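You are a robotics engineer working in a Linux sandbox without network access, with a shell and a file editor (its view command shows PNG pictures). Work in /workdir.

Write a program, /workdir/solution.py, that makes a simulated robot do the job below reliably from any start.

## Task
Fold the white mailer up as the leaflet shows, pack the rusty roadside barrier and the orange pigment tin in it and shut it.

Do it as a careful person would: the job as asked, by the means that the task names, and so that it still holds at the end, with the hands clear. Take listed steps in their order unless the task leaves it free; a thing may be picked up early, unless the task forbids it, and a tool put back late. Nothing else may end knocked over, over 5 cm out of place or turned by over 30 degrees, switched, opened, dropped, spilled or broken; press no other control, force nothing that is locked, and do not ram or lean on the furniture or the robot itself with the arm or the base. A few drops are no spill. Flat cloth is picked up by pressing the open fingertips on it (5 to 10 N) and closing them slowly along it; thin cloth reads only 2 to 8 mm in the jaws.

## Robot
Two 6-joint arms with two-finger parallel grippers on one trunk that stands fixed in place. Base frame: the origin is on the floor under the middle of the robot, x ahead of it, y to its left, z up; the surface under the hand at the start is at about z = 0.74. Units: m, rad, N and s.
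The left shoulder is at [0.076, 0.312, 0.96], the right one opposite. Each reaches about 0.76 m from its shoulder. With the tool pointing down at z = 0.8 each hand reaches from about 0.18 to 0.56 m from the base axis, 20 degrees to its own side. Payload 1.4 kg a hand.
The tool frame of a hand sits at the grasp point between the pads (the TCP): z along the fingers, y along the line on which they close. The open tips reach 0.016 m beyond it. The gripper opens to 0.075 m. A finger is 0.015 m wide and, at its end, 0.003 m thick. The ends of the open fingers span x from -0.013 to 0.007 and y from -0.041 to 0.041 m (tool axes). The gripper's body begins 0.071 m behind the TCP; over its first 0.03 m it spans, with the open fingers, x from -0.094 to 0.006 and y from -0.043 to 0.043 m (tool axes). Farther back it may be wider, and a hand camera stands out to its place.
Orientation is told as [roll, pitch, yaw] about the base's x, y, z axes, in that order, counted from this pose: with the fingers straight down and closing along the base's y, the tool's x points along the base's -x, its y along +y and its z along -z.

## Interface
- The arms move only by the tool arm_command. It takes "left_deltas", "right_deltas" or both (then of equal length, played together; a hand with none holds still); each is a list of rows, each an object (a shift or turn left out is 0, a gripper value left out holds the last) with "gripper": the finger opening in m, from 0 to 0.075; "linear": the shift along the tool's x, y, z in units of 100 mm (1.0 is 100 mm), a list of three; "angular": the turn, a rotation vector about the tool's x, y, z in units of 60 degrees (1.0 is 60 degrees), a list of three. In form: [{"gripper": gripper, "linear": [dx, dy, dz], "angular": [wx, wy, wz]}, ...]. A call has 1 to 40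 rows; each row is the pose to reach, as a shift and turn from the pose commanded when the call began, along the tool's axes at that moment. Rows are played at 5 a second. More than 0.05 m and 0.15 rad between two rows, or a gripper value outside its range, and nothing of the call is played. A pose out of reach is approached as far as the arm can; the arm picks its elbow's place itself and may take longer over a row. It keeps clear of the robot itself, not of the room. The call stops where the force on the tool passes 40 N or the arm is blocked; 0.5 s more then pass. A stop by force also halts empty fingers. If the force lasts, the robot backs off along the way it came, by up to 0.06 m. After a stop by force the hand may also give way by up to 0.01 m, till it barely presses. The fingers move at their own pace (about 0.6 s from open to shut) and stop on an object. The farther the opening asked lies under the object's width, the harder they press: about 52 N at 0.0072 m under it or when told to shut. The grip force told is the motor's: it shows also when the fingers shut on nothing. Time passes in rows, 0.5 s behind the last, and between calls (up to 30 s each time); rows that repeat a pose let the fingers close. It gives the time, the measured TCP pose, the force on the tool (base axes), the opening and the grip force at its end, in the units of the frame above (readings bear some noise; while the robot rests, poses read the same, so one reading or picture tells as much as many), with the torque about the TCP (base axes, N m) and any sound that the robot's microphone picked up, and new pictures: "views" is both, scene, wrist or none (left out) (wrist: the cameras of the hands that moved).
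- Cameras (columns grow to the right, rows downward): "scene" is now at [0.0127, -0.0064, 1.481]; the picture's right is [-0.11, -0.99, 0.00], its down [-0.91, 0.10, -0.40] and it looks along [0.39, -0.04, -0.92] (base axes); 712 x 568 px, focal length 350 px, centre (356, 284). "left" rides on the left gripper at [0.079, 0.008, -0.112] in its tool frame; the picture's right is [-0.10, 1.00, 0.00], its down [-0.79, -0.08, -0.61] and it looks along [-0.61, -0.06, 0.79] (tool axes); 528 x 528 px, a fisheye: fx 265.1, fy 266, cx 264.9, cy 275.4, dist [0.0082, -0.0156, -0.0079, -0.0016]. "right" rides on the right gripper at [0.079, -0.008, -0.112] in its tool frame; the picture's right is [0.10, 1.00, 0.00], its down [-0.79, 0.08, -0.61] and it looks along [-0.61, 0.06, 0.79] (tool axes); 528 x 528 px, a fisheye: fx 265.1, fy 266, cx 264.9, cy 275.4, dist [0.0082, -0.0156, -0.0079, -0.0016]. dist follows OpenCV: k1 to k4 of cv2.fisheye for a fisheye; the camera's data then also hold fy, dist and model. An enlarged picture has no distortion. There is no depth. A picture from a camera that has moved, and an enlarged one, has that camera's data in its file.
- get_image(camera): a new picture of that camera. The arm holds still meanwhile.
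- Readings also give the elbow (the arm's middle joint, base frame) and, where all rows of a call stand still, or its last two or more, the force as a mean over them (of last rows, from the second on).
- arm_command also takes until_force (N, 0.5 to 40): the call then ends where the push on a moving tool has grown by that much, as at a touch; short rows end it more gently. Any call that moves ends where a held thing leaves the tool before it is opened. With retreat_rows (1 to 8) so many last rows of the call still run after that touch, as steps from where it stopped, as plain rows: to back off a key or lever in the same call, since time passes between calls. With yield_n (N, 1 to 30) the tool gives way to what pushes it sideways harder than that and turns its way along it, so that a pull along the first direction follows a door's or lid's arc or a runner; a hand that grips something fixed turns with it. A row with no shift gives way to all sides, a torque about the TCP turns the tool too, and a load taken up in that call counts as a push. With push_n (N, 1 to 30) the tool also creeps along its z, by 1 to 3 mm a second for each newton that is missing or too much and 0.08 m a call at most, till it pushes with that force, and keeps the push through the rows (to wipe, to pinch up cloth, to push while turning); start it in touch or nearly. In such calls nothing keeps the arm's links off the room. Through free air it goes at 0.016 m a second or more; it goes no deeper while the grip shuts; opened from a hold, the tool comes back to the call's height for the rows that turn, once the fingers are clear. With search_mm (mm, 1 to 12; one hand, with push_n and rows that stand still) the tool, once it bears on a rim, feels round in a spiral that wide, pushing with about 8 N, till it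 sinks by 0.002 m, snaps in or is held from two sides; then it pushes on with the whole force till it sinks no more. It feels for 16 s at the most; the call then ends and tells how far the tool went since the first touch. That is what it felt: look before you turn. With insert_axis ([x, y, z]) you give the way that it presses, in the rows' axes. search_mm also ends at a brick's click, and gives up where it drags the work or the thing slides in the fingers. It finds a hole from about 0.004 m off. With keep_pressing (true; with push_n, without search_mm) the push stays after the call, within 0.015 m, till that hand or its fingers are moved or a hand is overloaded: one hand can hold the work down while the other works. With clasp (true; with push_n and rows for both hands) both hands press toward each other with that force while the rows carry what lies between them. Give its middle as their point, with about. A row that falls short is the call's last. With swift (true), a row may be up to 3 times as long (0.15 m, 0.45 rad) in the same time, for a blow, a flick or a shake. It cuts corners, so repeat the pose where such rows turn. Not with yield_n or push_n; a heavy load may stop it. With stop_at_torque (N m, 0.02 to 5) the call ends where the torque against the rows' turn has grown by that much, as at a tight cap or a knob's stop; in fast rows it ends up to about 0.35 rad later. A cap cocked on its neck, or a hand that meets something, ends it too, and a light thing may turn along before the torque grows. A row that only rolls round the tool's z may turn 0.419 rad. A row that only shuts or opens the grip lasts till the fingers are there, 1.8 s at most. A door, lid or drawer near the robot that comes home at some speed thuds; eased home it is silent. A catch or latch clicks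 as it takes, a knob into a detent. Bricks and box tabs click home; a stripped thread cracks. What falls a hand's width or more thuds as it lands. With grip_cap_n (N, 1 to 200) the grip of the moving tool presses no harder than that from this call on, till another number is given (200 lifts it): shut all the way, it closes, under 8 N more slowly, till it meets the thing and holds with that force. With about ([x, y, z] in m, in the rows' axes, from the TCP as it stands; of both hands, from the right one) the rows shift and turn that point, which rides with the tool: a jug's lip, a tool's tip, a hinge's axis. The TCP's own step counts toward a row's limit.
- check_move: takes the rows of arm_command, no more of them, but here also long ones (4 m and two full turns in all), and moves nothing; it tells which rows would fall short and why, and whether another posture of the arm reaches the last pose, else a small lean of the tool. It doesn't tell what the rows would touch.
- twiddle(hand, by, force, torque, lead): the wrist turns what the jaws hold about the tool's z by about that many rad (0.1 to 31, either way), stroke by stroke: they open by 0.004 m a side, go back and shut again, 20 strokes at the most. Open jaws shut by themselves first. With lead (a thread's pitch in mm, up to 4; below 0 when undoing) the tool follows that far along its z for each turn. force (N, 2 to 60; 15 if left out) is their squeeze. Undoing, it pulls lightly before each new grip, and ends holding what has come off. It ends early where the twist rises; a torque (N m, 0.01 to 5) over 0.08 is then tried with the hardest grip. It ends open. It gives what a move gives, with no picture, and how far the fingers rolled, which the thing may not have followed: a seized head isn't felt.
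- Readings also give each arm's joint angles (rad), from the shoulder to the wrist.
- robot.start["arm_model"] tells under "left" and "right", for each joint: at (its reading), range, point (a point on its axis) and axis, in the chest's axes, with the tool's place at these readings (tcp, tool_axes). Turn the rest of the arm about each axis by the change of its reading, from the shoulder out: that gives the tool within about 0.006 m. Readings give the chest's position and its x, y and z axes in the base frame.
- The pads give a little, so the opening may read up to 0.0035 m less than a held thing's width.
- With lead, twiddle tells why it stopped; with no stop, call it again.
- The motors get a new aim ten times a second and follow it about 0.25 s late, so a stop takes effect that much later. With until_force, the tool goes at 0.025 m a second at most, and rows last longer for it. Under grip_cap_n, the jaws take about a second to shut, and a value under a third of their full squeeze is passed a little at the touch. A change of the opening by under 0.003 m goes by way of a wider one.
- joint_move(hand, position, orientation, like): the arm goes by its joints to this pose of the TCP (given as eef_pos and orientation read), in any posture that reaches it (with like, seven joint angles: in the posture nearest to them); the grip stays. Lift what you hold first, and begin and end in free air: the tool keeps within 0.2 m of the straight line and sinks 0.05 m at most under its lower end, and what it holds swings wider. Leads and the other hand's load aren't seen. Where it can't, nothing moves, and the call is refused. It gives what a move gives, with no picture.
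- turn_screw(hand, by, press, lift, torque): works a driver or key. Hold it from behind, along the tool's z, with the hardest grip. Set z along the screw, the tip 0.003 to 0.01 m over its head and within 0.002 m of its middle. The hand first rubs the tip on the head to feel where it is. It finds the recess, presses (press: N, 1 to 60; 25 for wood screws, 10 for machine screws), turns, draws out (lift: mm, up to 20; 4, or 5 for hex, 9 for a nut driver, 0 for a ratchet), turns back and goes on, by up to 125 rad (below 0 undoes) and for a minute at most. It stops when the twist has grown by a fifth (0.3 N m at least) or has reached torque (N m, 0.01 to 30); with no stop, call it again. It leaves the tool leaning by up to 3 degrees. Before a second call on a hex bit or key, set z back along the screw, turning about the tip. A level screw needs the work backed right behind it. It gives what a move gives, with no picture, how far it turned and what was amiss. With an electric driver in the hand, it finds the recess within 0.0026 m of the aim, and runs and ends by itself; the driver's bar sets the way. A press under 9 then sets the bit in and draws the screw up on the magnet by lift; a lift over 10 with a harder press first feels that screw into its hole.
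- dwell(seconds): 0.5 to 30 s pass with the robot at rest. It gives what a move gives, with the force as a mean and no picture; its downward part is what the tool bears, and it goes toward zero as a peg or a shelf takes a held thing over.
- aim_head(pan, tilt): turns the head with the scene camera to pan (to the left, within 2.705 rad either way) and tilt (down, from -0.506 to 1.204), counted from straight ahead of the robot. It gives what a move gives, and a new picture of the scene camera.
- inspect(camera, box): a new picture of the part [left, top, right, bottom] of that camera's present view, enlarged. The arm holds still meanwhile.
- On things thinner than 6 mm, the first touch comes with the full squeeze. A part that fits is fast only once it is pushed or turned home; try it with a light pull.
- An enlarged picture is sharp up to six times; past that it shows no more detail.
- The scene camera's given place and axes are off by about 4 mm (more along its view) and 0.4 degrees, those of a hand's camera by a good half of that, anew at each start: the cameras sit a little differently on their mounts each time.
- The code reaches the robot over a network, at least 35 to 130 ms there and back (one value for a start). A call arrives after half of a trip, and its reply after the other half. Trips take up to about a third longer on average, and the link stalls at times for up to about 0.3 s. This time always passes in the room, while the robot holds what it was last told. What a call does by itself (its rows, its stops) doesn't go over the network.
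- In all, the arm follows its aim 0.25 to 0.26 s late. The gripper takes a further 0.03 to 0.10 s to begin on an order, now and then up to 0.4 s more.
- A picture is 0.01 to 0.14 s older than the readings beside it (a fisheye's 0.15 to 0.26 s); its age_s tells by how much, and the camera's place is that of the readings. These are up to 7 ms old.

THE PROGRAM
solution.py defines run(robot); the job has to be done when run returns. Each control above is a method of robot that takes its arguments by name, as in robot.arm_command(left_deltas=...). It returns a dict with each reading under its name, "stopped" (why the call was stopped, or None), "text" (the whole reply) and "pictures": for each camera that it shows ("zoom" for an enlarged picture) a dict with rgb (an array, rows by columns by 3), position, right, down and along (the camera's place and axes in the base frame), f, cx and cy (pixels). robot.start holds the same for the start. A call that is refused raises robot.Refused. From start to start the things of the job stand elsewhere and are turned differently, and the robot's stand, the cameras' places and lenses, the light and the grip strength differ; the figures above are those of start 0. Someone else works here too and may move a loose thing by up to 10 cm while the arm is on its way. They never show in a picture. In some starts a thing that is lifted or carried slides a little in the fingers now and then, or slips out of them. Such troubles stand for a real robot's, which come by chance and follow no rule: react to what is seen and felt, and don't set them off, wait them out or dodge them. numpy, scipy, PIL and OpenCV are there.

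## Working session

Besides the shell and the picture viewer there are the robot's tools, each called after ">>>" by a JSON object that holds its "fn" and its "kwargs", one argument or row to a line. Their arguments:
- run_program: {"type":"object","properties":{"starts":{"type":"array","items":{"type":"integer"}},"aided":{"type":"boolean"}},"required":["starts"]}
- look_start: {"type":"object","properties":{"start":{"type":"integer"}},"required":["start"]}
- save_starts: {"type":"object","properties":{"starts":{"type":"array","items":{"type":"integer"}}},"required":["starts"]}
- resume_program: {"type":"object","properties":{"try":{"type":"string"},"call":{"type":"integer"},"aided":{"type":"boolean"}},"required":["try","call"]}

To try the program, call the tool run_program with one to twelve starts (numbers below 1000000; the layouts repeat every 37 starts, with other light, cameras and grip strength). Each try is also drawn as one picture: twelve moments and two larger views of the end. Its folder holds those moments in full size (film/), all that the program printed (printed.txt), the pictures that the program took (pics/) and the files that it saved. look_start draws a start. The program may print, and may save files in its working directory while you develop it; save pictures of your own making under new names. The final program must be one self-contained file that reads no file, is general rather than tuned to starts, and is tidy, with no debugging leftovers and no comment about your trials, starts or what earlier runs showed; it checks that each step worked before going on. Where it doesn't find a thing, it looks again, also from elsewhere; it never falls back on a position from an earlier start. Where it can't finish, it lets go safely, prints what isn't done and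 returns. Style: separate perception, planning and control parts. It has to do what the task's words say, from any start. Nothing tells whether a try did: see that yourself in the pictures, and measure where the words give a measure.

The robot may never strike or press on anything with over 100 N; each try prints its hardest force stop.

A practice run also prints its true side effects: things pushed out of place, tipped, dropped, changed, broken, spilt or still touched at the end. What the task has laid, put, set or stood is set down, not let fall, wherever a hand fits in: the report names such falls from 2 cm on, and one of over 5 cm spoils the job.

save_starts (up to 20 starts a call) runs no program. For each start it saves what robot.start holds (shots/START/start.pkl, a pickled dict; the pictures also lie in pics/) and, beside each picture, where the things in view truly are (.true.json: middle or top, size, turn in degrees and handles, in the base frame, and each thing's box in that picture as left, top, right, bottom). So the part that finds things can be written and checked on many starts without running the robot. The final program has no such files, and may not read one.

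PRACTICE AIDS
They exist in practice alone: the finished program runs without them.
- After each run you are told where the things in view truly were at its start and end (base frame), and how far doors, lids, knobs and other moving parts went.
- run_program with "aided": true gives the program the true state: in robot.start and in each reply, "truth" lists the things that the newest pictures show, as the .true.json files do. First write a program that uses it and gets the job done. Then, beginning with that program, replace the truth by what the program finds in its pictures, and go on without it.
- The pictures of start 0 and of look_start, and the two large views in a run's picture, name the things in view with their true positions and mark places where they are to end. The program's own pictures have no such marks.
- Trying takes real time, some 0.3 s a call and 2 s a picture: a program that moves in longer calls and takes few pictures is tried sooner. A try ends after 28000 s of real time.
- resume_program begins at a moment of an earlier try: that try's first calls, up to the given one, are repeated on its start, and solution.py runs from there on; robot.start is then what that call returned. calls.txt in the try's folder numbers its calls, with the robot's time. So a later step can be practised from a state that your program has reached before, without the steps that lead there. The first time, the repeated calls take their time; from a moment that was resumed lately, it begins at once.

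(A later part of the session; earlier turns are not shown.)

```bash
cd /workdir; wc -l dev/{core,model,vision,survey,plan,strokes,moves,ctrl,eyes,work,skills,job,dbg,e27}.py; cat dev/e27.py
```

```text
   154 dev/core.py
   180 dev/model.py
   239 dev/vision.py
   162 dev/survey.py
   306 dev/plan.py
   278 dev/strokes.py
   203 dev/moves.py
   158 dev/ctrl.py
   147 dev/eyes.py
   230 dev/work.py
   223 dev/skills.py
   278 dev/job.py
   112 dev/dbg.py
     7 dev/e27.py
  2677 total
EACH=False; RECOVER=7
def goods(J):
    print('  ',{k:(b.centre.round(3).tolist(),round(np.degrees(b.yaw))) for k,b in J.room.blocks.items() if k in GOODS},[(np.round(TR[k]['centre'],3).tolist(),TR[k]['yaw'],TR[k].get('tilt')) for k in ('rusty roadside barrier','orange pigment tin') if k in TR])
STAGES=[('sur',sur),('cal',cal),('aside',lambda J:(J.clear_table(),goods(J))),('edges',lambda J:J.lift_edges(HANDLES)),('ends',Job.fold_ends),('front',Job.fold_front),
  ('right',lambda J:J.fold_side('right')),('left',lambda J:J.fold_side('left')),('pack',lambda J:(J.pack_goods(),goods(J))),('wings',Job.fold_wings),('shut',Job.shut),('end',lambda J:(J.clear_hands(),J.look()))]
def run(robot):
    stages(robot,Job,STAGES)
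```

```bash
cd /workdir; for s in 1 3 5 6 7 10 11 12 14 16 17 18; do echo "--- $s"; grep -E '^==|ASTRAY|Astray|STUCK|Stuck' runs/067_start$s/log.txt | cut -c1-150; done
```

```text
--- 1
== sur call 5 t=9 real=14 cpu=1
== cal call 39 t=81 real=153 cpu=8
== aside call 69 t=130 real=254 cpu=10
== edges call 191 t=423 real=920 cpu=26
== ends call 236 t=527 real=1194 cpu=44
  !! ASTRAY File "solution.py", line 1973, in look
== front call 317 t=775 real=1770 cpu=109
== right call 387 t=932 real=2173 cpu=128
== left call 449 t=1082 real=2614 cpu=157
== pack call 496 t=1176 real=2775 cpu=164
== wings call 554 t=1320 real=3102 cpu=177
  !! STUCK no hand can get at the flap
  !! ASTRAY File "solution.py", line 2045, in set_out
  !! STUCK no hand can get at the front
  !! ASTRAY File "solution.py", line 2045, in set_out
  !! STUCK no hand can get at the front
  !! ASTRAY File "solution.py", line 2045, in set_out
  !! STUCK no hand can get at the front
  !! ASTRAY File "solution.py", line 2045, in set_out
  !! STUCK no hand can get at the front
  !! ASTRAY File "solution.py", line 2045, in set_out
  !! STUCK no hand can get at the front
  !! ASTRAY File "solution.py", line 2045, in set_out
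  !! STUCK no hand can get at the front
  !! ASTRAY File "solution.py", line 2045, in set_out
    def fa2(s): print('  !! ASTRAY',(['']*3+traceback.format_exc().strip().split('\n'))[-3].strip()[-60:]); ASTRAYS.append(1); assert len(ASTRAYS)<=RE
--- 3
== sur call 5 t=11 real=17 cpu=1
== cal call 39 t=84 real=164 cpu=8
== aside call 74 t=131 real=260 cpu=10
== edges call 196 t=432 real=913 cpu=29
== ends call 242 t=544 real=1195 cpu=47
== front call 338 t=817 real=1787 cpu=83
== right call 622 t=1377 real=3236 cpu=130
== left call 682 t=1513 real=3519 cpu=147
== pack call 733 t=1605 real=3665 cpu=154
  !! ASTRAY File "solution.py", line 1973, in look
    raise Stuck(what)
sol.Stuck: the right wing doesn't stay square
--- 5
== sur call 5 t=11 real=17 cpu=1
== cal call 39 t=85 real=167 cpu=7
== aside call 71 t=135 real=266 cpu=9
== edges call 210 t=446 real=958 cpu=30
== ends call 255 t=538 real=1194 cpu=44
== front call 353 t=832 real=1825 cpu=95
== right call 413 t=966 real=2173 cpu=109
== left call 525 t=1187 real=2767 cpu=128
  !! ASTRAY File "solution.py", line 2056, in approach
== pack call 586 t=1299 real=2967 cpu=138
== wings call 644 t=1440 real=3250 cpu=150
  !! STUCK no hand can get at the flap
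  !! ASTRAY File "solution.py", line 2045, in set_out
  !! STUCK no hand can get at the front
  !! ASTRAY File "solution.py", line 2045, in set_out
  !! STUCK no hand can get at the front
  !! ASTRAY File "solution.py", line 2045, in set_out
  !! STUCK no hand can get at the front
  !! ASTRAY File "solution.py", line 2045, in set_out
  !! STUCK no hand can get at the front
  !! ASTRAY File "solution.py", line 2045, in set_out
  !! STUCK no hand can get at the front
  !! ASTRAY File "solution.py", line 2045, in set_out
  !! STUCK no hand can get at the front
  !! ASTRAY File "solution.py", line 2045, in set_out
    def fa2(s): print('  !! ASTRAY',(['']*3+traceback.format_exc().strip().split('\n'))[-3].strip()[-60:]); ASTRAYS.append(1); assert len(ASTRAYS)<=RE
--- 6
== sur call 5 t=10 real=16 cpu=1
== cal call 40 t=83 real=165 cpu=7
== aside call 73 t=132 real=264 cpu=9
  !! ASTRAY File "solution.py", line 2079, in pinch
== edges call 238 t=511 real=1108 cpu=44
== ends call 292 t=634 real=1416 cpu=69
== front call 365 t=837 real=1851 cpu=98
== right call 435 t=994 real=2252 cpu=125
== left call 495 t=1129 real=2592 cpu=143
== pack call 545 t=1221 real=2744 cpu=151
== wings call 603 t=1360 real=3047 cpu=163
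== shut call 656 t=1482 real=3242 cpu=180
== end call 658 t=1488 real=3248 cpu=181
--- 7
== sur call 5 t=9 real=15 cpu=1
== cal call 39 t=89 real=171 cpu=8
== aside call 73 t=142 real=272 cpu=10
  !! ASTRAY File "solution.py", line 2079, in pinch
== edges call 228 t=483 real=1032 cpu=35
== ends call 273 t=582 real=1283 cpu=52
  !! STUCK no hand can get at the left front ear
  !! ASTRAY File "solution.py", line 2045, in set_out
  !! STUCK no hand can get at the left front ear
  !! ASTRAY File "solution.py", line 2045, in set_out
  !! STUCK no hand can get at the left front ear
  !! ASTRAY File "solution.py", line 2045, in set_out
  !! STUCK no hand can get at the left front ear
  !! ASTRAY File "solution.py", line 2045, in set_out
    raise Stuck(what)
sol.Stuck: the left front ear doesn't stay in
--- 10
== sur call 5 t=9 real=14 cpu=1
== cal call 40 t=83 real=158 cpu=7
== aside call 73 t=131 real=253 cpu=9
  !! ASTRAY File "solution.py", line 2079, in pinch
  !! ASTRAY File "solution.py", line 2079, in pinch
== edges call 261 t=568 real=1220 cpu=56
== ends call 306 t=671 real=1488 cpu=74
  !! ASTRAY File "solution.py", line 1973, in look
== front call 386 t=899 real=1957 cpu=111
== right call 460 t=1053 real=2370 cpu=126
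== left call 543 t=1224 real=2789 cpu=140
  !! ASTRAY File "solution.py", line 2056, in approach
== pack call 605 t=1341 real=2990 cpu=149
== wings call 663 t=1479 real=3263 cpu=161
  !! STUCK no hand can get at the flap
  !! ASTRAY File "solution.py", line 2045, in set_out
  !! STUCK no hand can get at the front
  !! ASTRAY File "solution.py", line 2045, in set_out
  !! STUCK no hand can get at the front
  !! ASTRAY File "solution.py", line 2045, in set_out
  !! STUCK no hand can get at the front
  !! ASTRAY File "solution.py", line 2045, in set_out
    def fa2(s): print('  !! ASTRAY',(['']*3+traceback.format_exc().strip().split('\n'))[-3].strip()[-60:]); ASTRAYS.append(1); assert len(ASTRAYS)<=RE
--- 11
== sur call 5 t=11 real=16 cpu=1
== cal call 40 t=94 real=172 cpu=8
== aside call 70 t=133 real=248 cpu=10
  !! ASTRAY File "solution.py", line 2079, in pinch
  !! ASTRAY File "solution.py", line 2079, in pinch
== edges call 262 t=578 real=1223 cpu=64
== ends call 307 t=678 real=1484 cpu=82
  !! ASTRAY File "solution.py", line 1973, in look
== front call 378 t=874 real=1890 cpu=114
== right call 452 t=1034 real=2315 cpu=129
== left call 534 t=1199 real=2737 cpu=145
== pack call 584 t=1290 real=2893 cpu=151
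== wings call 642 t=1428 real=3184 cpu=164
  !! ASTRAY File "solution.py", line 1973, in look
  !! ASTRAY File "solution.py", line 2056, in approach
  !! ASTRAY File "solution.py", line 2088, in take
  !! ASTRAY File "solution.py", line 2088, in take
  !! STUCK no hand can get at the front
  !! ASTRAY File "solution.py", line 2045, in set_out
    def fa2(s): print('  !! ASTRAY',(['']*3+traceback.format_exc().strip().split('\n'))[-3].strip()[-60:]); ASTRAYS.append(1); assert len(ASTRAYS)<=RE
--- 12
== sur call 5 t=12 real=17 cpu=1
== cal call 39 t=88 real=169 cpu=7
== aside call 57 t=110 real=213 cpu=8
== edges call 202 t=442 real=973 cpu=39
== ends call 247 t=536 real=1212 cpu=57
  !! STUCK no hand can get at the left front ear
  !! ASTRAY File "solution.py", line 2045, in set_out
== front call 352 t=818 real=1826 cpu=105
== right call 412 t=946 real=2151 cpu=119
== left call 472 t=1080 real=2504 cpu=136
== pack call 522 t=1174 real=2665 cpu=143
== wings call 581 t=1315 real=2979 cpu=156
== shut call 623 t=1399 real=3132 cpu=164
== end call 625 t=1405 real=3140 cpu=164
--- 14
== sur call 5 t=9 real=13 cpu=1
== cal call 39 t=84 real=162 cpu=7
== aside call 71 t=138 real=267 cpu=9
  !! ASTRAY File "solution.py", line 2079, in pinch
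== edges call 237 t=504 real=1095 cpu=42
== ends call 282 t=597 real=1333 cpu=59
  !! ASTRAY File "solution.py", line 1973, in look
== front call 377 t=856 real=1879 cpu=94
== right call 460 t=1028 real=2342 cpu=109
== left call 522 t=1179 real=2756 cpu=142
== pack call 565 t=1264 real=2910 cpu=150
== wings call 623 t=1398 real=3194 cpu=161
== shut call 665 t=1479 real=3332 cpu=169
== end call 667 t=1485 real=3339 cpu=169
--- 16
== sur call 5 t=9 real=14 cpu=1
== cal call 39 t=95 real=175 cpu=8
== aside call 74 t=151 real=284 cpu=10
== edges call 203 t=456 real=973 cpu=32
== ends call 257 t=582 real=1303 cpu=56
  !! STUCK no hand can get at the left front ear
  !! ASTRAY File "solution.py", line 2045, in set_out
  !! STUCK no hand can get at the left front ear
  !! ASTRAY File "solution.py", line 2045, in set_out
  !! STUCK no hand can get at the left front ear
  !! ASTRAY File "solution.py", line 2045, in set_out
  !! STUCK no hand can get at the left front ear
  !! ASTRAY File "solution.py", line 2045, in set_out
    raise Stuck(what)
sol.Stuck: the left front ear doesn't stay in
--- 17
== sur call 5 t=9 real=15 cpu=1
== cal call 40 t=90 real=174 cpu=7
== aside call 57 t=114 real=225 cpu=9
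== edges call 200 t=443 real=1013 cpu=35
== ends call 245 t=540 real=1266 cpu=50
== front call 307 t=716 real=1669 cpu=80
== right call 388 t=884 real=2119 cpu=95
== left call 503 t=1116 real=2781 cpu=125
== pack call 552 t=1210 real=2947 cpu=132
== wings call 611 t=1347 real=3235 cpu=143
  !! ASTRAY File "solution.py", line 1973, in look
  !! STUCK no hand can get at the flap
  !! ASTRAY File "solution.py", line 2045, in set_out
  !! ASTRAY File "solution.py", line 2088, in take
  !! ASTRAY File "solution.py", line 1973, in look
  !! ASTRAY File "solution.py", line 1973, in look
  !! ASTRAY File "solution.py", line 2088, in take
  !! STUCK no hand can get at the front
  !! ASTRAY File "solution.py", line 2045, in set_out
  !! STUCK no hand can get at the back wall
  !! ASTRAY File "solution.py", line 2045, in set_out
    def fa2(s): print('  !! ASTRAY',(['']*3+traceback.format_exc().strip().split('\n'))[-3].strip()[-60:]); ASTRAYS.append(1); assert len(ASTRAYS)<=RE
--- 18
== sur call 5 t=9 real=14 cpu=1
== cal call 41 t=88 real=166 cpu=8
== aside call 76 t=141 real=271 cpu=10
  !! ASTRAY File "solution.py", line 2079, in pinch
== edges call 225 t=486 real=1022 cpu=31
== ends call 270 t=584 real=1273 cpu=49
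  !! ASTRAY File "solution.py", line 1973, in look
== front call 352 t=806 real=1753 cpu=79
== right call 413 t=947 real=2106 cpu=94
== left call 473 t=1075 real=2439 cpu=107
== pack call 522 t=1170 real=2607 cpu=112
== wings call 590 t=1326 real=2953 cpu=129
== shut call 632 t=1410 real=3115 cpu=138
== end call 634 t=1417 real=3122 cpu=138
```

```bash
cd /workdir; cat dev/job.py
```

```text
HANDLES = ("front", "left inner", "right inner", "left back ear", "right back ear")
CLAMPS = (clamp_move, front_clamp_move)
GRIPPABLE, WELL_UP = 21, 28
RAISING_PLACE = (0.40, 0.2, -26)
WORKING_PLACE = (0.42, 0.08, -79)
SECOND_PLACE = (0.44, 0.03, -96)
CLOSING_PLACE = (0.38, 0.03, -102)


class Job(Skills):
    sliding = back_is_up = False

    def achieve(self, what, done, act, tries=4):
        """Acts till the pictures show it done; where the hands find no way, the mailer is laid otherwise."""
        mishaps = 0
        for _ in range(tries):
            if done():
                return
            try:
                act()
            except (Astray, Stuck) as trouble:
                print("  !! STUCK", trouble) if isinstance(trouble, Stuck) else None
                mishaps += 1 + isinstance(trouble, Stuck)
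                self.find_again()
                if mishaps > 1:
                    self.lay_otherwise(mishaps - 2)
        if not done():
            raise Stuck(what)

    def persist(self, step):
        """Begins a step anew where even the way back to a known state went astray."""
        for _ in range(3):
            try:
                return step()
            except Astray:
                self.sliding = False
                with contextlib.suppress(Astray):
                    self.find_again() if self.calibrated else self.clear_hands()
        raise Stuck("things keep getting in the way")

    def lay_otherwise(self, choice):
        places = [pose for pose in self.planner.places(self.mailer, self.home()) if not self.lies_at(pose)]
        if self.handles() and len(places) > choice and not self.sliding:
            self.slide_to(places[choice])

    def home(self):
        """Where the mailer is best worked on: beside the leaflet while it is flat, then between the hands."""
        m, room = self.mailer, self.room
        if all(map(m.latched, HANDS)):
            x, y, yaw = CLOSING_PLACE
        elif m.locked():
            x, y, yaw = SECOND_PLACE
        elif self.back_is_up:
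            x, y, yaw = WORKING_PLACE
        elif min(m[side + " back ear"] for side in HANDS) > 62:
            x, y, yaw = max(RAISING_PLACE[0], room.near + 0.135), min(RAISING_PLACE[1], room.left - 0.27), RAISING_PLACE[2]
        else:
            x, y, yaw = max(0.37, room.near + 0.15), room.left - 0.27, -88
        return self.free_place(m, (x, y, yaw))

    def free_place(self, mailer, liked):
        liked = np.array([max(liked[0], self.room.near + 0.075), *liked[1:]])
        return next(iter(self.planner.places(mailer, liked, 1)), liked)

    def lies_at(self, pose, leeway=1.0):
        m = self.mailer
        return max(np.linalg.norm(m.origin[:2] - pose[:2]) / 0.012, abs((m.yaw - pose[2] + 180) % 360 - 180) / 4) < leeway

    def handles(self):
        m = self.mailer
        bases = {"front": "floor", "left inner": "left wall", "right inner": "right wall"}
        return ["front"] if m.locked() else [name for name in HANDLES if m[name] > GRIPPABLE and m[bases.get(name, "back")] < 10]

    def slide_to(self, goal):
        def slide():
            way = self.planner.slide_way(self.mailer, goal)
            if way is None:
                raise Stuck("the mailer has no free way to where the hands reach it")
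            for count in (24, 17, 11, 6):
                plan = self.plan(*(slide_move(self.mailer, name, way[:count]) for name in self.handles()))
                if plan.cost < 40:
                    break
            self.bend(plan, *self.handles())
        self.sliding, leeway = True, iter((1.0, 1.2, 1.7, 2.2, 2.7, 3.2, 0))
        with contextlib.suppress(Stuck):
            self.achieve("the mailer can't be slid", lambda: self.lies_at(goal, next(leeway)), slide, 6)
        self.sliding = False

    def where_best(self, weigh, good):
        """What weigh(mailer) gives, as a cost and a plan; where the mailer lies badly for it, it is slid elsewhere first."""
        cost, plan = weigh(self.mailer)
        for _ in range(2):
            if cost < good or not self.handles():
                break
            best = min(cost, 100) - 5, None
            for pose in self.planner.places(self.mailer, self.home()):
                if best[0] > good / 2 and not self.lies_at(pose):
                    best = min(best, (weigh(self.mailer.laid(*pose))[0], pose), key=lambda pair: pair[0])
            if best[1] is None:
                break
            self.slide_to(best[1])
            cost, plan = weigh(self.mailer)
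        return plan

    def reach(self, *moves, good=15):
        """A plan for one of these moves."""
        def weigh(mailer):
            plan = self.plan(*moves, mailer=mailer)
            return plan.cost, plan
        return self.where_best(weigh, good)

    def hold_for(self, *choices, held=None):
        """A plan for the other hand's hold; a choice is that hold's move and the moves to be made under it.

        held is the state into which the hold brings the mailer, if it changes it.
        """
        def weigh(mailer):
            best = np.inf, None
            for choice in choices:
                if best[0] > 15:
                    best = min(best, self.plan_hold(mailer, held or mailer, *choice), key=lambda pair: pair[0])
            return best
        return self.where_best(weigh, 28)

    def lift_edge(self, name):
        """Pinches a flat panel up till it rests high enough to be gripped."""
        self.achieve(f"the {name} doesn't come up", lambda: self.mailer[name] > WELL_UP,
                     lambda: self.pinch(self.reach(pinch_move(name), good=7), name), 8)

    def lift_edges(self, names):
        """Those that the hands get at best come first."""
        while low := [name for name in names if self.mailer[name] <= GRIPPABLE]:
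            self.lift_edge(min(low, key=lambda name: self.plan(pinch_move(name), rounds=3).cost))

    def fold_ear(self, ear, move):
        self.achieve(f"the {ear} doesn't stay in", lambda: self.mailer[ear] > 70,
                     lambda: self.bend(self.reach(move), ear, ear.split()[1]))

    def raise_back(self):
        """Lifts the back wall by an ear till it rests half way up."""
        def lifts(angle):
            return [back_wall_move(side, angle) for side in HANDS]

        def lift():
            plan = self.plan(*lifts(106))
            if plan.cost > 12:
                plan = self.reach(*lifts(84 if self.mailer["back"] < 14 else 106), good=12)
            self.bend(plan, "back", "left back ear", "right back ear")
        enough = iter((36, 36, 35, 34, 32, 30, 28))
        self.achieve("the back wall doesn't come up", lambda: self.mailer["back"] > next(enough), lift, 6)
        self.back_is_up = True

    def stand_front(self):
        """Folds the front wall down over the floor, from where it springs back upright."""
        enough = iter((83, 83, 82, 81, 70))

        def flatten():
            hold = self.hold_for(*((side_pin_move, flatten_move(hand)) for hand in HANDS))
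            self.pin(hold)
            plan = self.plan(flatten_move(other(hold.hand)))
            self.flatten(plan)
            self.let_go()
            self.look(plan.hand, unsure={"front": (55, 105), "left front ear": (-55, 5), "right front ear": (-55, 5)})
        self.achieve("the front wall doesn't stay up", lambda: self.mailer["front"] > next(enough), flatten)

    def lift_side(self, side):
        wall, inner = side + " wall", side + " inner"

        def lift():
            if self.mailer.latched(other(side)) and not self.holding:
                self.pin(self.hold_for(*((clamp, side_move(side), roll_move(side)) for clamp in CLAMPS)))
            elif not self.holding:
                self.pin(self.hold_for((pin_move, side_move(side))))
            self.bend(self.plan(side_move(side)), wall, inner)
        self.achieve(f"the {wall} doesn't come up", lambda: self.mailer[wall] > 22, lift)

    def roll_in(self, side):
        """The other hand holds the mailer down, and the back wall upright while no side does."""
        wall, first = side + " wall", not self.mailer.latched(other(side))

        def roll_propped():
            self.lift_side(side)
            self.let_go()
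            place = self.free_place(self.mailer.folded({"back": 66}), WORKING_PLACE)
            hold = self.hold_for((prop_move, roll_move(side)), held=self.mailer.laid(*place).folded({"back": 89}))
            prop = self.prop(hold)
            plan = self.plan(roll_move(side), mailer=self.mailer.folded({"back": 89}), beside=self.planner.swept(hold.hand, prop["rise"]))
            self.roll(plan, side, prop)
            self.let_go()
            if not self.mailer.latched(side):
                self.look(hold.hand, unsure={"back": (15, 50), **{s + " back ear": (55, 90) for s in HANDS}})

        def roll_clamped():
            self.lift_side(side)
            if not self.holding:
                self.pin(self.hold_for(*((clamp, roll_move(side)) for clamp in CLAMPS)))
            self.roll(self.plan(roll_move(side)), side)
        self.achieve(f"the {wall} doesn't lock", lambda: self.mailer.latched(side), roll_propped if first else roll_clamped, 5)
        self.let_go()

    def crease(self, name, move, enough):
        self.achieve(f"the {name} doesn't stay bent", lambda: self.mailer[name] > enough,
                     lambda: self.bend(self.reach(move), name))

    def flatten_wing(self, side):
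        """Pinches a wing against the lid, from where it springs back square."""
        wing = side + " wing"

        def flatten():
            if not self.holding:
                self.pin(self.hold_for((front_clamp_move, wing_flat_move(side))))
            self.close(self.plan(wing_flat_move(side)), {wing: (35, 115)})
        self.achieve(f"the {wing} doesn't stay square", lambda: self.mailer[wing] > 86, flatten, 3)
        self.let_go()

    def shut(self):
        """Tucks the flap in and presses the lid home; a lid that came down with its flap outside is led up again."""
        def tuck():
            if self.mailer.ajar < 70:
                self.bend(self.reach(reopen_move()), "lid", "flap")
            self.crease("flap", flap_move(110), 45)
            self.pin(self.hold_for(*((backstop_move, tuck_move(hand)) for hand in HANDS)))
            self.tuck(self.plan(tuck_move(other(self.holding[0]))))

        def press():
            self.close(self.plan(shut_move()), {"lid": (65, 98)})
            pressed.append(self.mailer.ajar < 22)
        pressed = []
        self.achieve("the lid isn't tucked in", lambda: self.mailer.ajar < 25, tuck)
        self.achieve("the lid doesn't stay shut", lambda: any(pressed), press, 3)

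    def clear_table(self):
        """Sets the goods aside where they would be in the way of the folding."""
        for name in (*GOODS, *GOODS):
            try:
                plans = (self.plan(aside_move(self.room, name, pose)) for pose in self.planner.spots(name, self.mailer, WORKING_PLACE))
                plan = next((plan for plan in plans if plan.cost < 15), None)
                if plan:
                    self.carry(plan, name)
            except Astray:
                self.find_again()

    def pack(self, name):
        def packed():
            return self.mailer.encloses(self.room.blocks[name].rim(), 5 if name == "barrier" else 0).all()
        self.achieve(f"the {name} isn't in the mailer", packed, lambda: self.carry(self.plan(pack_move(self.room, name)), name), 6)

    def fold_ends(self):
        self.lift_edges(HANDLES)
        for side in HANDS:
            self.fold_ear(side + " back ear", back_ear_move(side))
        self.raise_back()

    def fold_front(self):
        self.slide_to(self.home())
        self.stand_front()
        for side in HANDS:
            self.fold_ear(side + " front ear", front_ear_move(side))

    def fold_side(self, side):
        if self.mailer.latched(other(side)):
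            self.slide_to(self.home())
        self.roll_in(side)

    def pack_goods(self):
        self.slide_to(self.home())
        for name in GOODS:
            self.pack(name)
        for name in GOODS:
            del self.room.blocks[name]

    def fold_wings(self):
        for side in HANDS:
            self.crease(side + " wing", wing_move(side, 100), 36)
        for side in HANDS:
            self.flatten_wing(side)
```

```bash
cd /workdir; cat dev/plan.py
```

```text
def hand_balls():
    """Balls that fill the hand, in tool axes: x, y, z, radius, and the finger (-1 or 1) that each rides on."""
    balls = []
    for depth, count in ((1.5, 2), (8, 3), (16, 3), (25, 4), (36, 4), (48, 4), (62, 5), (76, 5)):
        radius = 1.5 + depth / 8
        far = np.interp(depth, (0, 56, 71), (-5, -55, -95))
        balls += [(x, s * radius, 16 - depth, radius, s) for s in (-1, 1)
                  for x in np.linspace(7 - radius, far + 1.4 * radius, count)]
    balls += [(x, y, -86, 17, 0) for x in (-81, -57, -33, -9) for y in (-31, 0, 31)]
    balls += [(-44, 0, z, 33, 0) for z in (-115, -140)]
    balls += [(x, 0, -95 - 0.4 * x, 10, 0) for x in (15, 32, 49, 66)] + [(85, 0, -125, 21, 0)]
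    return np.array(balls) * [MM, MM, MM, MM, 1]


HAND = hand_balls()
LINKS = np.array([(4, 0, 0, 36), (4, -30, 0, 38), (4, -9, 63, 40), (3, 0, 0, 48), (3, -55, 15, 45), (3, -115, 38, 48),
                  (3, -197, 34, 58), (2, 0, 0, 56), (2, -90, 0, 44)]) * [1, MM, MM, MM]
RADII = np.r_[HAND[:, 3], LINKS[:, 3]]
FINGERS = np.r_[HAND[:, 4] != 0, np.zeros(len(LINKS), bool)]
TIPS = FINGERS * np.where(np.r_[HAND[:, 2], LINKS[:, 3]] > 0.005, 1.0, 0.004)
PALM = np.r_[(HAND[:, 2] > -0.11) & (HAND[:, 4] == 0), np.zeros(len(LINKS))] * 0.016
SLACK = np.where(FINGERS, 0.006, 0.016)


def arm_balls(kin, q, opening):
    p, R, points, axes = kin.forward(q)
    local = HAND[:, :3] + HAND[:, 4:] * vector(0, column(opening) * MM / 2, 0)
    end = LINKS[:, 0].astype(int)
    along = unit(points[..., end, :] - points[..., end - 1, :])
    links = points[..., end, :] + along * LINKS[:, 1:2] + np.cross(along, axes[..., 1:2, :]) * LINKS[:, 2:3]
    return np.concatenate([p[..., None, :] + local @ np.swapaxes(R, -1, -2), links], -2)


def panel_fields():
    """For each panel the distance to its outline on a millimetre grid round its middle."""
    grid = np.stack(np.meshgrid(np.arange(-160, 161), np.arange(-160, 161), indexing="ij"), -1) * MM
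    middles = np.array([np.r_[(p.outline.min(0) + p.outline.max(0)) / 2, 0] for p in PANELS])
    fields = [cv2.distanceTransform((~p.holds(grid + m[:2])).astype(np.uint8), cv2.DIST_L2, 5) * MM
              for p, m in zip(PANELS, middles)]
    return middles, np.array(fields, np.float32)


MIDDLES, FIELDS = panel_fields()


def card_gaps(mailer, points):
    """The distance of each point from each panel."""
    R, t = (np.array(v) for v in zip(*mailer.frames))
    corner = np.einsum("pi,pij->jp", t, R) + MIDDLES.T - [[0.1605], [0.1605], [0]]
    x, y, z = np.tensordot(R.transpose(2, 0, 1).astype(np.float32), points.T.astype(np.float32), 1) - column(corner).astype(np.float32)
    cells = np.clip(x * 1000, 0, 320).astype(np.int32) * 321 + np.clip(y * 1000, 0, 320).astype(np.int32)
    aside = FIELDS.take(cells + np.arange(len(PANELS), dtype=np.int32)[:, None] * 321 ** 2)
    return np.sqrt(aside ** 2 + np.maximum(np.abs(z) - CARD / 2, 0) ** 2)


class Block:
    """A box, turned by the yaw and leaning along its length."""

    def __init__(self, centre, size, yaw=0.0, lean=0.0):
        self.centre, self.half, self.yaw = np.array(centre, float), np.array(size, float) / 2, yaw
        self.R = rot(UP, yaw) @ rot((0, 1, 0), lean)

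    def rim(self):
        """Points along its edges."""
        return self.centre + vector(*np.meshgrid(np.linspace(-1, 1, 7), (-1, 1), (-1, 1))).reshape(-1, 3) * self.half @ self.R.T

    def gaps(self, points):
        flat = np.reshape(points, (-1, 3)).T
        beyond = np.abs(self.R.T @ flat - column(self.centre @ self.R)) - column(self.half)
        gap = np.sqrt(np.sum(np.maximum(beyond, 0) ** 2, 0)) + np.minimum(beyond.max(0), 0)
        return gap.reshape(np.shape(points)[:-1])


TRUNK = [Block((0.045, 0, 0.66), (0.23, 0.82, 0.46)), Block((0, 0, 1.2), (0.14, 0.14, 0.7)),
         Block((0.06, 0.3, 0.93), (0.13, 0.13, 0.16)), Block((0.06, -0.3, 0.93), (0.13, 0.13, 0.16))]


GUARDED = [Block((0.045, 0, 0.645), (0.23, 0.86, 0.46)), *TRUNK[1:]]
GUARD_RADII = RADII + PALM


def guard_gaps(kin, asked, opening):
    """How far a pose that is asked for keeps from those that the robot refuses for its own sake, in units of slack."""
    balls = arm_balls(kin, asked, opening)[..., :-3, :] - kin.displaced
    gap = np.min([block.gaps(balls) for block in GUARDED], 0) - GUARD_RADII[:-3]
    return np.minimum(gap.min(-1) / 0.03, kin.margin(asked) / 0.06)


class Step:
    """A point of the tool (tip: mm, tool axes) at a place, the mailer's state, and the push and the moment given there."""

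    def __init__(self, place, R, tip, opening, mailer, touch=(), push=(0, 0, 0), speed=0.05, moment=(0, 0, 0)):
        self.R, self.tip, self.opening, self.mailer = R, np.asarray(tip, float) * MM, opening, mailer
        self.p = place - turned(R, self.tip)
        self.touch, self.push, self.speed = touch, np.asarray(push, float), speed
        self.moment = np.asarray(moment, float)


def turned_about(points, poses):
    """Where the points of a thing are when it is laid on the table at each (x, y, yaw)."""
    x, y, yaw = np.moveaxis(poses[..., None, :], -1, 0)
    c, s = cosd(yaw), sind(yaw)
    return vector(x + c * points[:, 0] - s * points[:, 1], y + s * points[:, 0] + c * points[:, 1], TABLE + points[:, 2])


class Room:
    """What the hands must keep clear of."""

    def __init__(self):
        self.blocks = {}
        self.near, self.far, self.right, self.left = 0.0, 1.0, -1.0, 1.0

    def on_table(self, points):
        """How far within the table's edges these points lie."""
        x, y = points[..., 0], points[..., 1]
        return np.minimum(np.minimum(x - self.near, self.far - x), np.minimum(y - self.right, self.left - y))

    def bears(self, points):
        return self.on_table(points) > 0.012

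    def mailer_gaps(self, mailer, poses):
        """How far the mailer, laid at each (x, y, yaw), keeps from other things and from falling off the table."""
        rim = (rim_of(mailer) - mailer.origin) @ mailer.R
        points = turned_about(np.vstack([rim, [0, 0.02, 0]]), poses)
        gap = self.on_table(points[..., -1, :]) - 0.045
        for block in self.blocks.values():
            gap = np.minimum(gap, block.gaps(points).min(-1))
        return gap

    def load_gaps(self, points, mailer):
        """How far the points of a carried thing keep from everything, in units of its slack."""
        gap = np.minimum(points[..., 2] - TABLE, card_gaps(mailer, points.reshape(-1, 3)).min(0).reshape(points.shape[:-1]) - 0.006)
        return np.min([gap] + [block.gaps(points) for block in (*self.blocks.values(), *TRUNK)], 0) / 0.008

    def gaps(self, balls, mailer, touch=(), others=None):
        """How far each ball keeps from everything, in units of its slack."""
        gap = balls[..., 2] - TABLE + np.where(FINGERS & ("table" in touch), 1.0, 0.0)
        if "footing" in touch:
            gap = np.minimum(gap, np.where(TIPS > 0.5, self.on_table(balls) - 0.003, 1.0))
        for name, block in self.blocks.items():
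            gap = np.minimum(gap, block.gaps(balls) + np.where(FINGERS & (name in touch), 1.0, 0.0))
        for block in TRUNK:
            gap[..., :-3] = np.minimum(gap[..., :-3], block.gaps(balls[..., :-3, :]))
        if mailer is not None:
            card = card_gaps(mailer, balls.reshape(-1, 3)).reshape((-1,) + balls.shape[:-1])
            card[[INDEX[name] for name in touch if name in INDEX]] += FINGERS
            card[[INDEX[name[:-5]] for name in touch if name.endswith(" face")]] += TIPS
            card[[INDEX[name[:-1]] for name in touch if name.endswith("!")]] += PALM
            gap = np.minimum(gap, card.min(0))
        if others is not None:
            centres, radii, flat = (v.astype(np.float32) for v in (*others, balls.reshape(-1, 3)))
            apart = np.sum(flat ** 2, 1)[:, None] + np.sum(centres ** 2, 1) - 2 * flat @ centres.T
            gap = np.minimum(gap, (np.sqrt(np.maximum(apart, 0)) - radii - 0.008).min(1).reshape(gap.shape))
        return (gap - RADII) / SLACK


def steps_of(stroke):
    return [step for part in stroke.values() for step in part]


class Planner:
    def __init__(self, room, kin):
        self.room, self.kin = room, kin
        self.random = np.random.default_rng(0)

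    def swept(self, hand, steps):
        """The balls of an arm all along its steps, as an obstacle for the other arm."""
        kin = self.kin[hand]
        keep = ~FINGERS | (np.arange(len(RADII)) % 3 == 0)
        balls = [arm_balls(kin, kin.inverse(s.p, s.R)[0], s.opening)[keep] for s in steps]
        balls, radii = np.concatenate(balls), np.tile(RADII[keep], len(steps))
        distinct = np.unique(np.round(np.c_[balls, radii] / 0.014), axis=0, return_index=True)[1]
        return balls[distinct], radii[distinct]

    def judge(self, hand, steps, cost, others, shortlist):
        """Adds what the joint limits and the gaps cost; only the most hopeful few are checked for gaps."""
        kin, count = self.kin[hand], len(cost)

        def each(name, *shape):
            return np.stack([np.broadcast_to(getattr(step, name), (count, *shape)) for step in steps])
        p = each("p", 3)
        q, margin = kin.inverse(p, each("R", 3, 3))
        near = np.linalg.norm(np.diff(p, axis=0), axis=2) < 0.1
        leap = (near * np.abs(np.diff(q, axis=0)).max(2) > 1.5).any(0)
        margin = np.where(leap, -1.0, margin.min(0))
        cost = cost + 10 * np.maximum(1 - margin / 0.2, 0) ** 2 + 100 * (margin < 0.01)
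        order = np.argsort(cost)[:shortlist if cost.min() < 100 else 10]
        q, opening = q[:, order], each("opening")[:, order]
        balls = arm_balls(kin, q, opening)
        gap = np.min([self.room.gaps(balls[i], s.mailer, s.touch, None if i and np.array_equal(q[i], q[i - 1]) else others)
                      for i, s in enumerate(steps)], 0)
        torque, easing = kin.load(q, *(each(name, 3)[:, order] for name in ("tip", "push", "moment")))
        gap = np.c_[gap, guard_gaps(kin, kin.asked(q, torque), opening).min(0)]
        crowding = np.maximum(1 - gap, 0) ** 2
        cost = cost[order] + 20 * (1 - 1 / easing.max(0))
        return order, cost + 10 * crowding.max(1) + 10 * crowding.mean(1) + 100 * (gap.min(1) < 0)

    def choose(self, hand, build, ranges, others=None, rounds=5):
        """The best values for build(**values); a range is (low, high) or (low, high, liked, how far off costs 1).

        Gives the cost and the values. From a cost of 100 on, the stroke can't be done.
        """
        low, high, liked, leeway = np.array([(*r, 0, np.inf)[:4] for r in ranges.values()], float).T
        values = self.random.uniform(low, high, (600, len(low)))
        for i in range(rounds):
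            cost = np.sum(((values - liked) / leeway) ** 2, 1)
            steps = steps_of(build(**dict(zip(ranges, values.T))))
            order, cost = self.judge(hand, steps, cost, others, 40 if i else 150)
            best = values[order[np.argsort(cost)[:5]]]
            mutants = best[self.random.integers(0, 5, 35)] + self.random.normal(size=(35, len(low))) * (
                high - low) * 0.15 * 0.6 ** i
            values = np.vstack([best, np.clip(mutants, low, high)])
        return cost.min(), dict(zip(ranges, best[0]))

    def route(self, hand, start, goal, opening, mailer, others, load=None):
        """Joint angles to pass through on a free way from start to goal, or None; load are points in the tool's axes."""
        kin = self.kin[hand]

        def gaps(q):
            gap = self.room.gaps(arm_balls(kin, q, opening), mailer, (), others).min(-1)
            gap = np.minimum(gap, 1.5 * guard_gaps(kin, kin.asked(q), opening))
            if load is None:
                return gap
            p, R = kin.forward(q)[:2]
            return np.minimum(gap, self.room.load_gaps(p[..., None, :] + load @ np.swapaxes(R, -1, -2), mailer).min(-1))

        def free(way, wary):
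            for a, b in zip(way[:-1], way[1:]):
                q = np.linspace(a, b, int(np.abs(b - a).max() / 0.035) + 2)
                need = np.minimum(*(g - 0.2 + np.abs(q - end).max(1) * 10 * wary ** 2 for g, end in ends))
                if (gaps(q) < np.minimum(need, 0.8 * wary)).any():
                    return False
            return True
        ends = [(gaps(q), q) for q in (start, goal)]
        for wary in (1.0, 0.4):
            if free([start, goal], wary):
                return [goal]
            for count, scatter in ((1, 0.2), (2, 0.2), (1, 0.5), (2, 0.4), (2, 0.7)):
                share = self.random.uniform(0, 1, (300, 1, 1)) if count == 1 else np.array([[[0.05], [0.95]]])
                vias = start + share * (goal - start) + self.random.normal(size=(300, count, 6)) * scatter
                vias = np.clip(vias, kin.LOW + 0.1, kin.HIGH - 0.1)
                vias = vias[(gaps(vias) > 1.5).all(1) & (vias[..., 2] > 0.6).all(1)]
                ways = [np.vstack([start, via, goal]) for via in vias]
                ways.sort(key=lambda way: np.linalg.norm(np.diff(way, axis=0) * [2, 2, 2, 1, 1, 0.5], axis=1).sum())
                for way in ways[:50]:
                    if free(way, wary):
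                        return list(way[1:])
        return None

    def slide_way(self, mailer, goal):
        """Poses (x, y, yaw) by which the mailer gets to the goal clear of all else, or None."""
        start = mailer.pose
        turn = (goal[2] - start[2] + 180) % 360 - 180
        ends = vector(*goal[:2], start[2] + turn - np.sign(turn) * 360 * (np.arange(400) % 4 == 3))
        shares = np.linspace(0, 1, 25)[1:, None, None]
        bulges = self.random.normal(size=(2, 400, 3)) * [0.07, 0.12, 20] * np.linspace(0, 1, 400)[:, None]
        ways = start + shares * (ends - start) + np.sin(np.pi * shares) * (bulges[0] + (2 * shares - 1) * bulges[1])
        gap = self.room.mailer_gaps(mailer, ways)
        cost = np.linalg.norm(np.diff(ways, axis=0) * [1, 1, 0.003], axis=2).sum(0)
        cost += 0.3 * np.mean(np.maximum(1 - gap / 0.03, 0) ** 2, 0)
        cost += np.mean(np.maximum(np.abs(ways[..., 0] - 0.38) - 0.06, 0), 0) * 5
        cost += 100 * (gap.min(0) < min(0.004, self.room.mailer_gaps(mailer, start) - 0.002))
        return ways[:, cost.argmin()] if cost.min() < 100 else None

    def places(self, mailer, liked, count=16):
        """Poses (x, y, yaw) at which the mailer lies clear of all else, from the nearest to the liked one on."""
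        astray = np.random.default_rng(0).normal(size=(1500, 3)) * np.linspace(0, 2.5, 1500)[:, None]
        astray = astray[np.argsort(np.linalg.norm(astray, axis=1))]
        poses = liked + astray * [0.025, 0.05, 14]
        chosen = []
        for i in np.flatnonzero(self.room.mailer_gaps(mailer, poses) > 0.012):
            if all(np.linalg.norm(astray[i] - astray[k]) > 0.9 for k in chosen):
                chosen.append(i)
        return poses[chosen[:count]]

    def spots(self, name, mailer, home):
        """Poses (x, y, yaw) at which one of the goods is much less in the way of the work than now, the best first."""
        room, good = self.room, self.room.blocks[name]
        now = np.r_[good.centre[:2], np.degrees(good.yaw)]
        poses = np.vstack([now, self.random.uniform((max(room.near, 0.24), room.right, -50), (0.56, room.right + 0.2, 50), (3000, 3))])
        points = turned_about(((good.rim() - good.centre) @ good.R)[::2] + good.half[2] * UP, poses)
        leeway = 0.05 * np.minimum(np.abs(points[..., 0] - home[0]) / 0.14, 1) ** 2
        cost = np.maximum(points[..., 1] - home[1] + 0.35 - leeway, 0).max(1) + 0.04 * np.linalg.norm(poses[:, :2] - now[:2], axis=1)
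        gap = np.minimum(room.on_table(points) + 0.025, card_gaps(mailer, points.reshape(-1, 3)).min(0).reshape(len(poses), -1))
        for block in [block for key, block in room.blocks.items() if key not in (name, "next table")]:
            gap = np.minimum(gap, block.gaps(points))
        better = np.flatnonzero((gap.min(1) > 0.037) & (cost < cost[0] - 0.02))
        return poses[better[np.argsort(cost[better])][:60:12]]

    def lookouts(self, hand, mailer, count):
        """Postures, as unlike as may be, from which the hand's camera sees the mailer well."""
        kin, n = self.kin[hand], 6000
        p = mailer.origin + self.random.uniform((-0.2, -0.25, 0.09), (0.1, 0.25, 0.17), (n, 3))
        R = leaning(mailer, *self.random.uniform((-45, -45, -180), (45, 45, 180), (n, 3)).T)
        q, margin = kin.inverse(p, R)
        camera, sight = p + R @ [0.08, 0, -0.11], R @ [-0.45, 0, 0.89]
        aside = np.linalg.norm(camera + sight * (TABLE - camera[:, 2:]) / sight[:, 2:] - mailer.at(0, 40), axis=1)
        q = q[np.argsort(aside + (margin < 0.15) + (sight[:, 2] > -0.5))[:min(300, np.sum(margin > 0.15) // 4)]]
        q = q[(self.room.gaps(arm_balls(kin, q, OPEN), mailer).min(1) > 2.5) & (guard_gaps(kin, q, OPEN) > 2)]
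        chosen = [q[0]]
        while len(chosen) < count:
            apart = np.linalg.norm((q[:, None] - chosen) * [2, 2, 2, 1.5, 1.5, 0.7], axis=2)
            chosen.append(q[apart.min(1).argmax()])
        return chosen[:1] + sorted(chosen[1:], key=lambda posture: posture[5])
```

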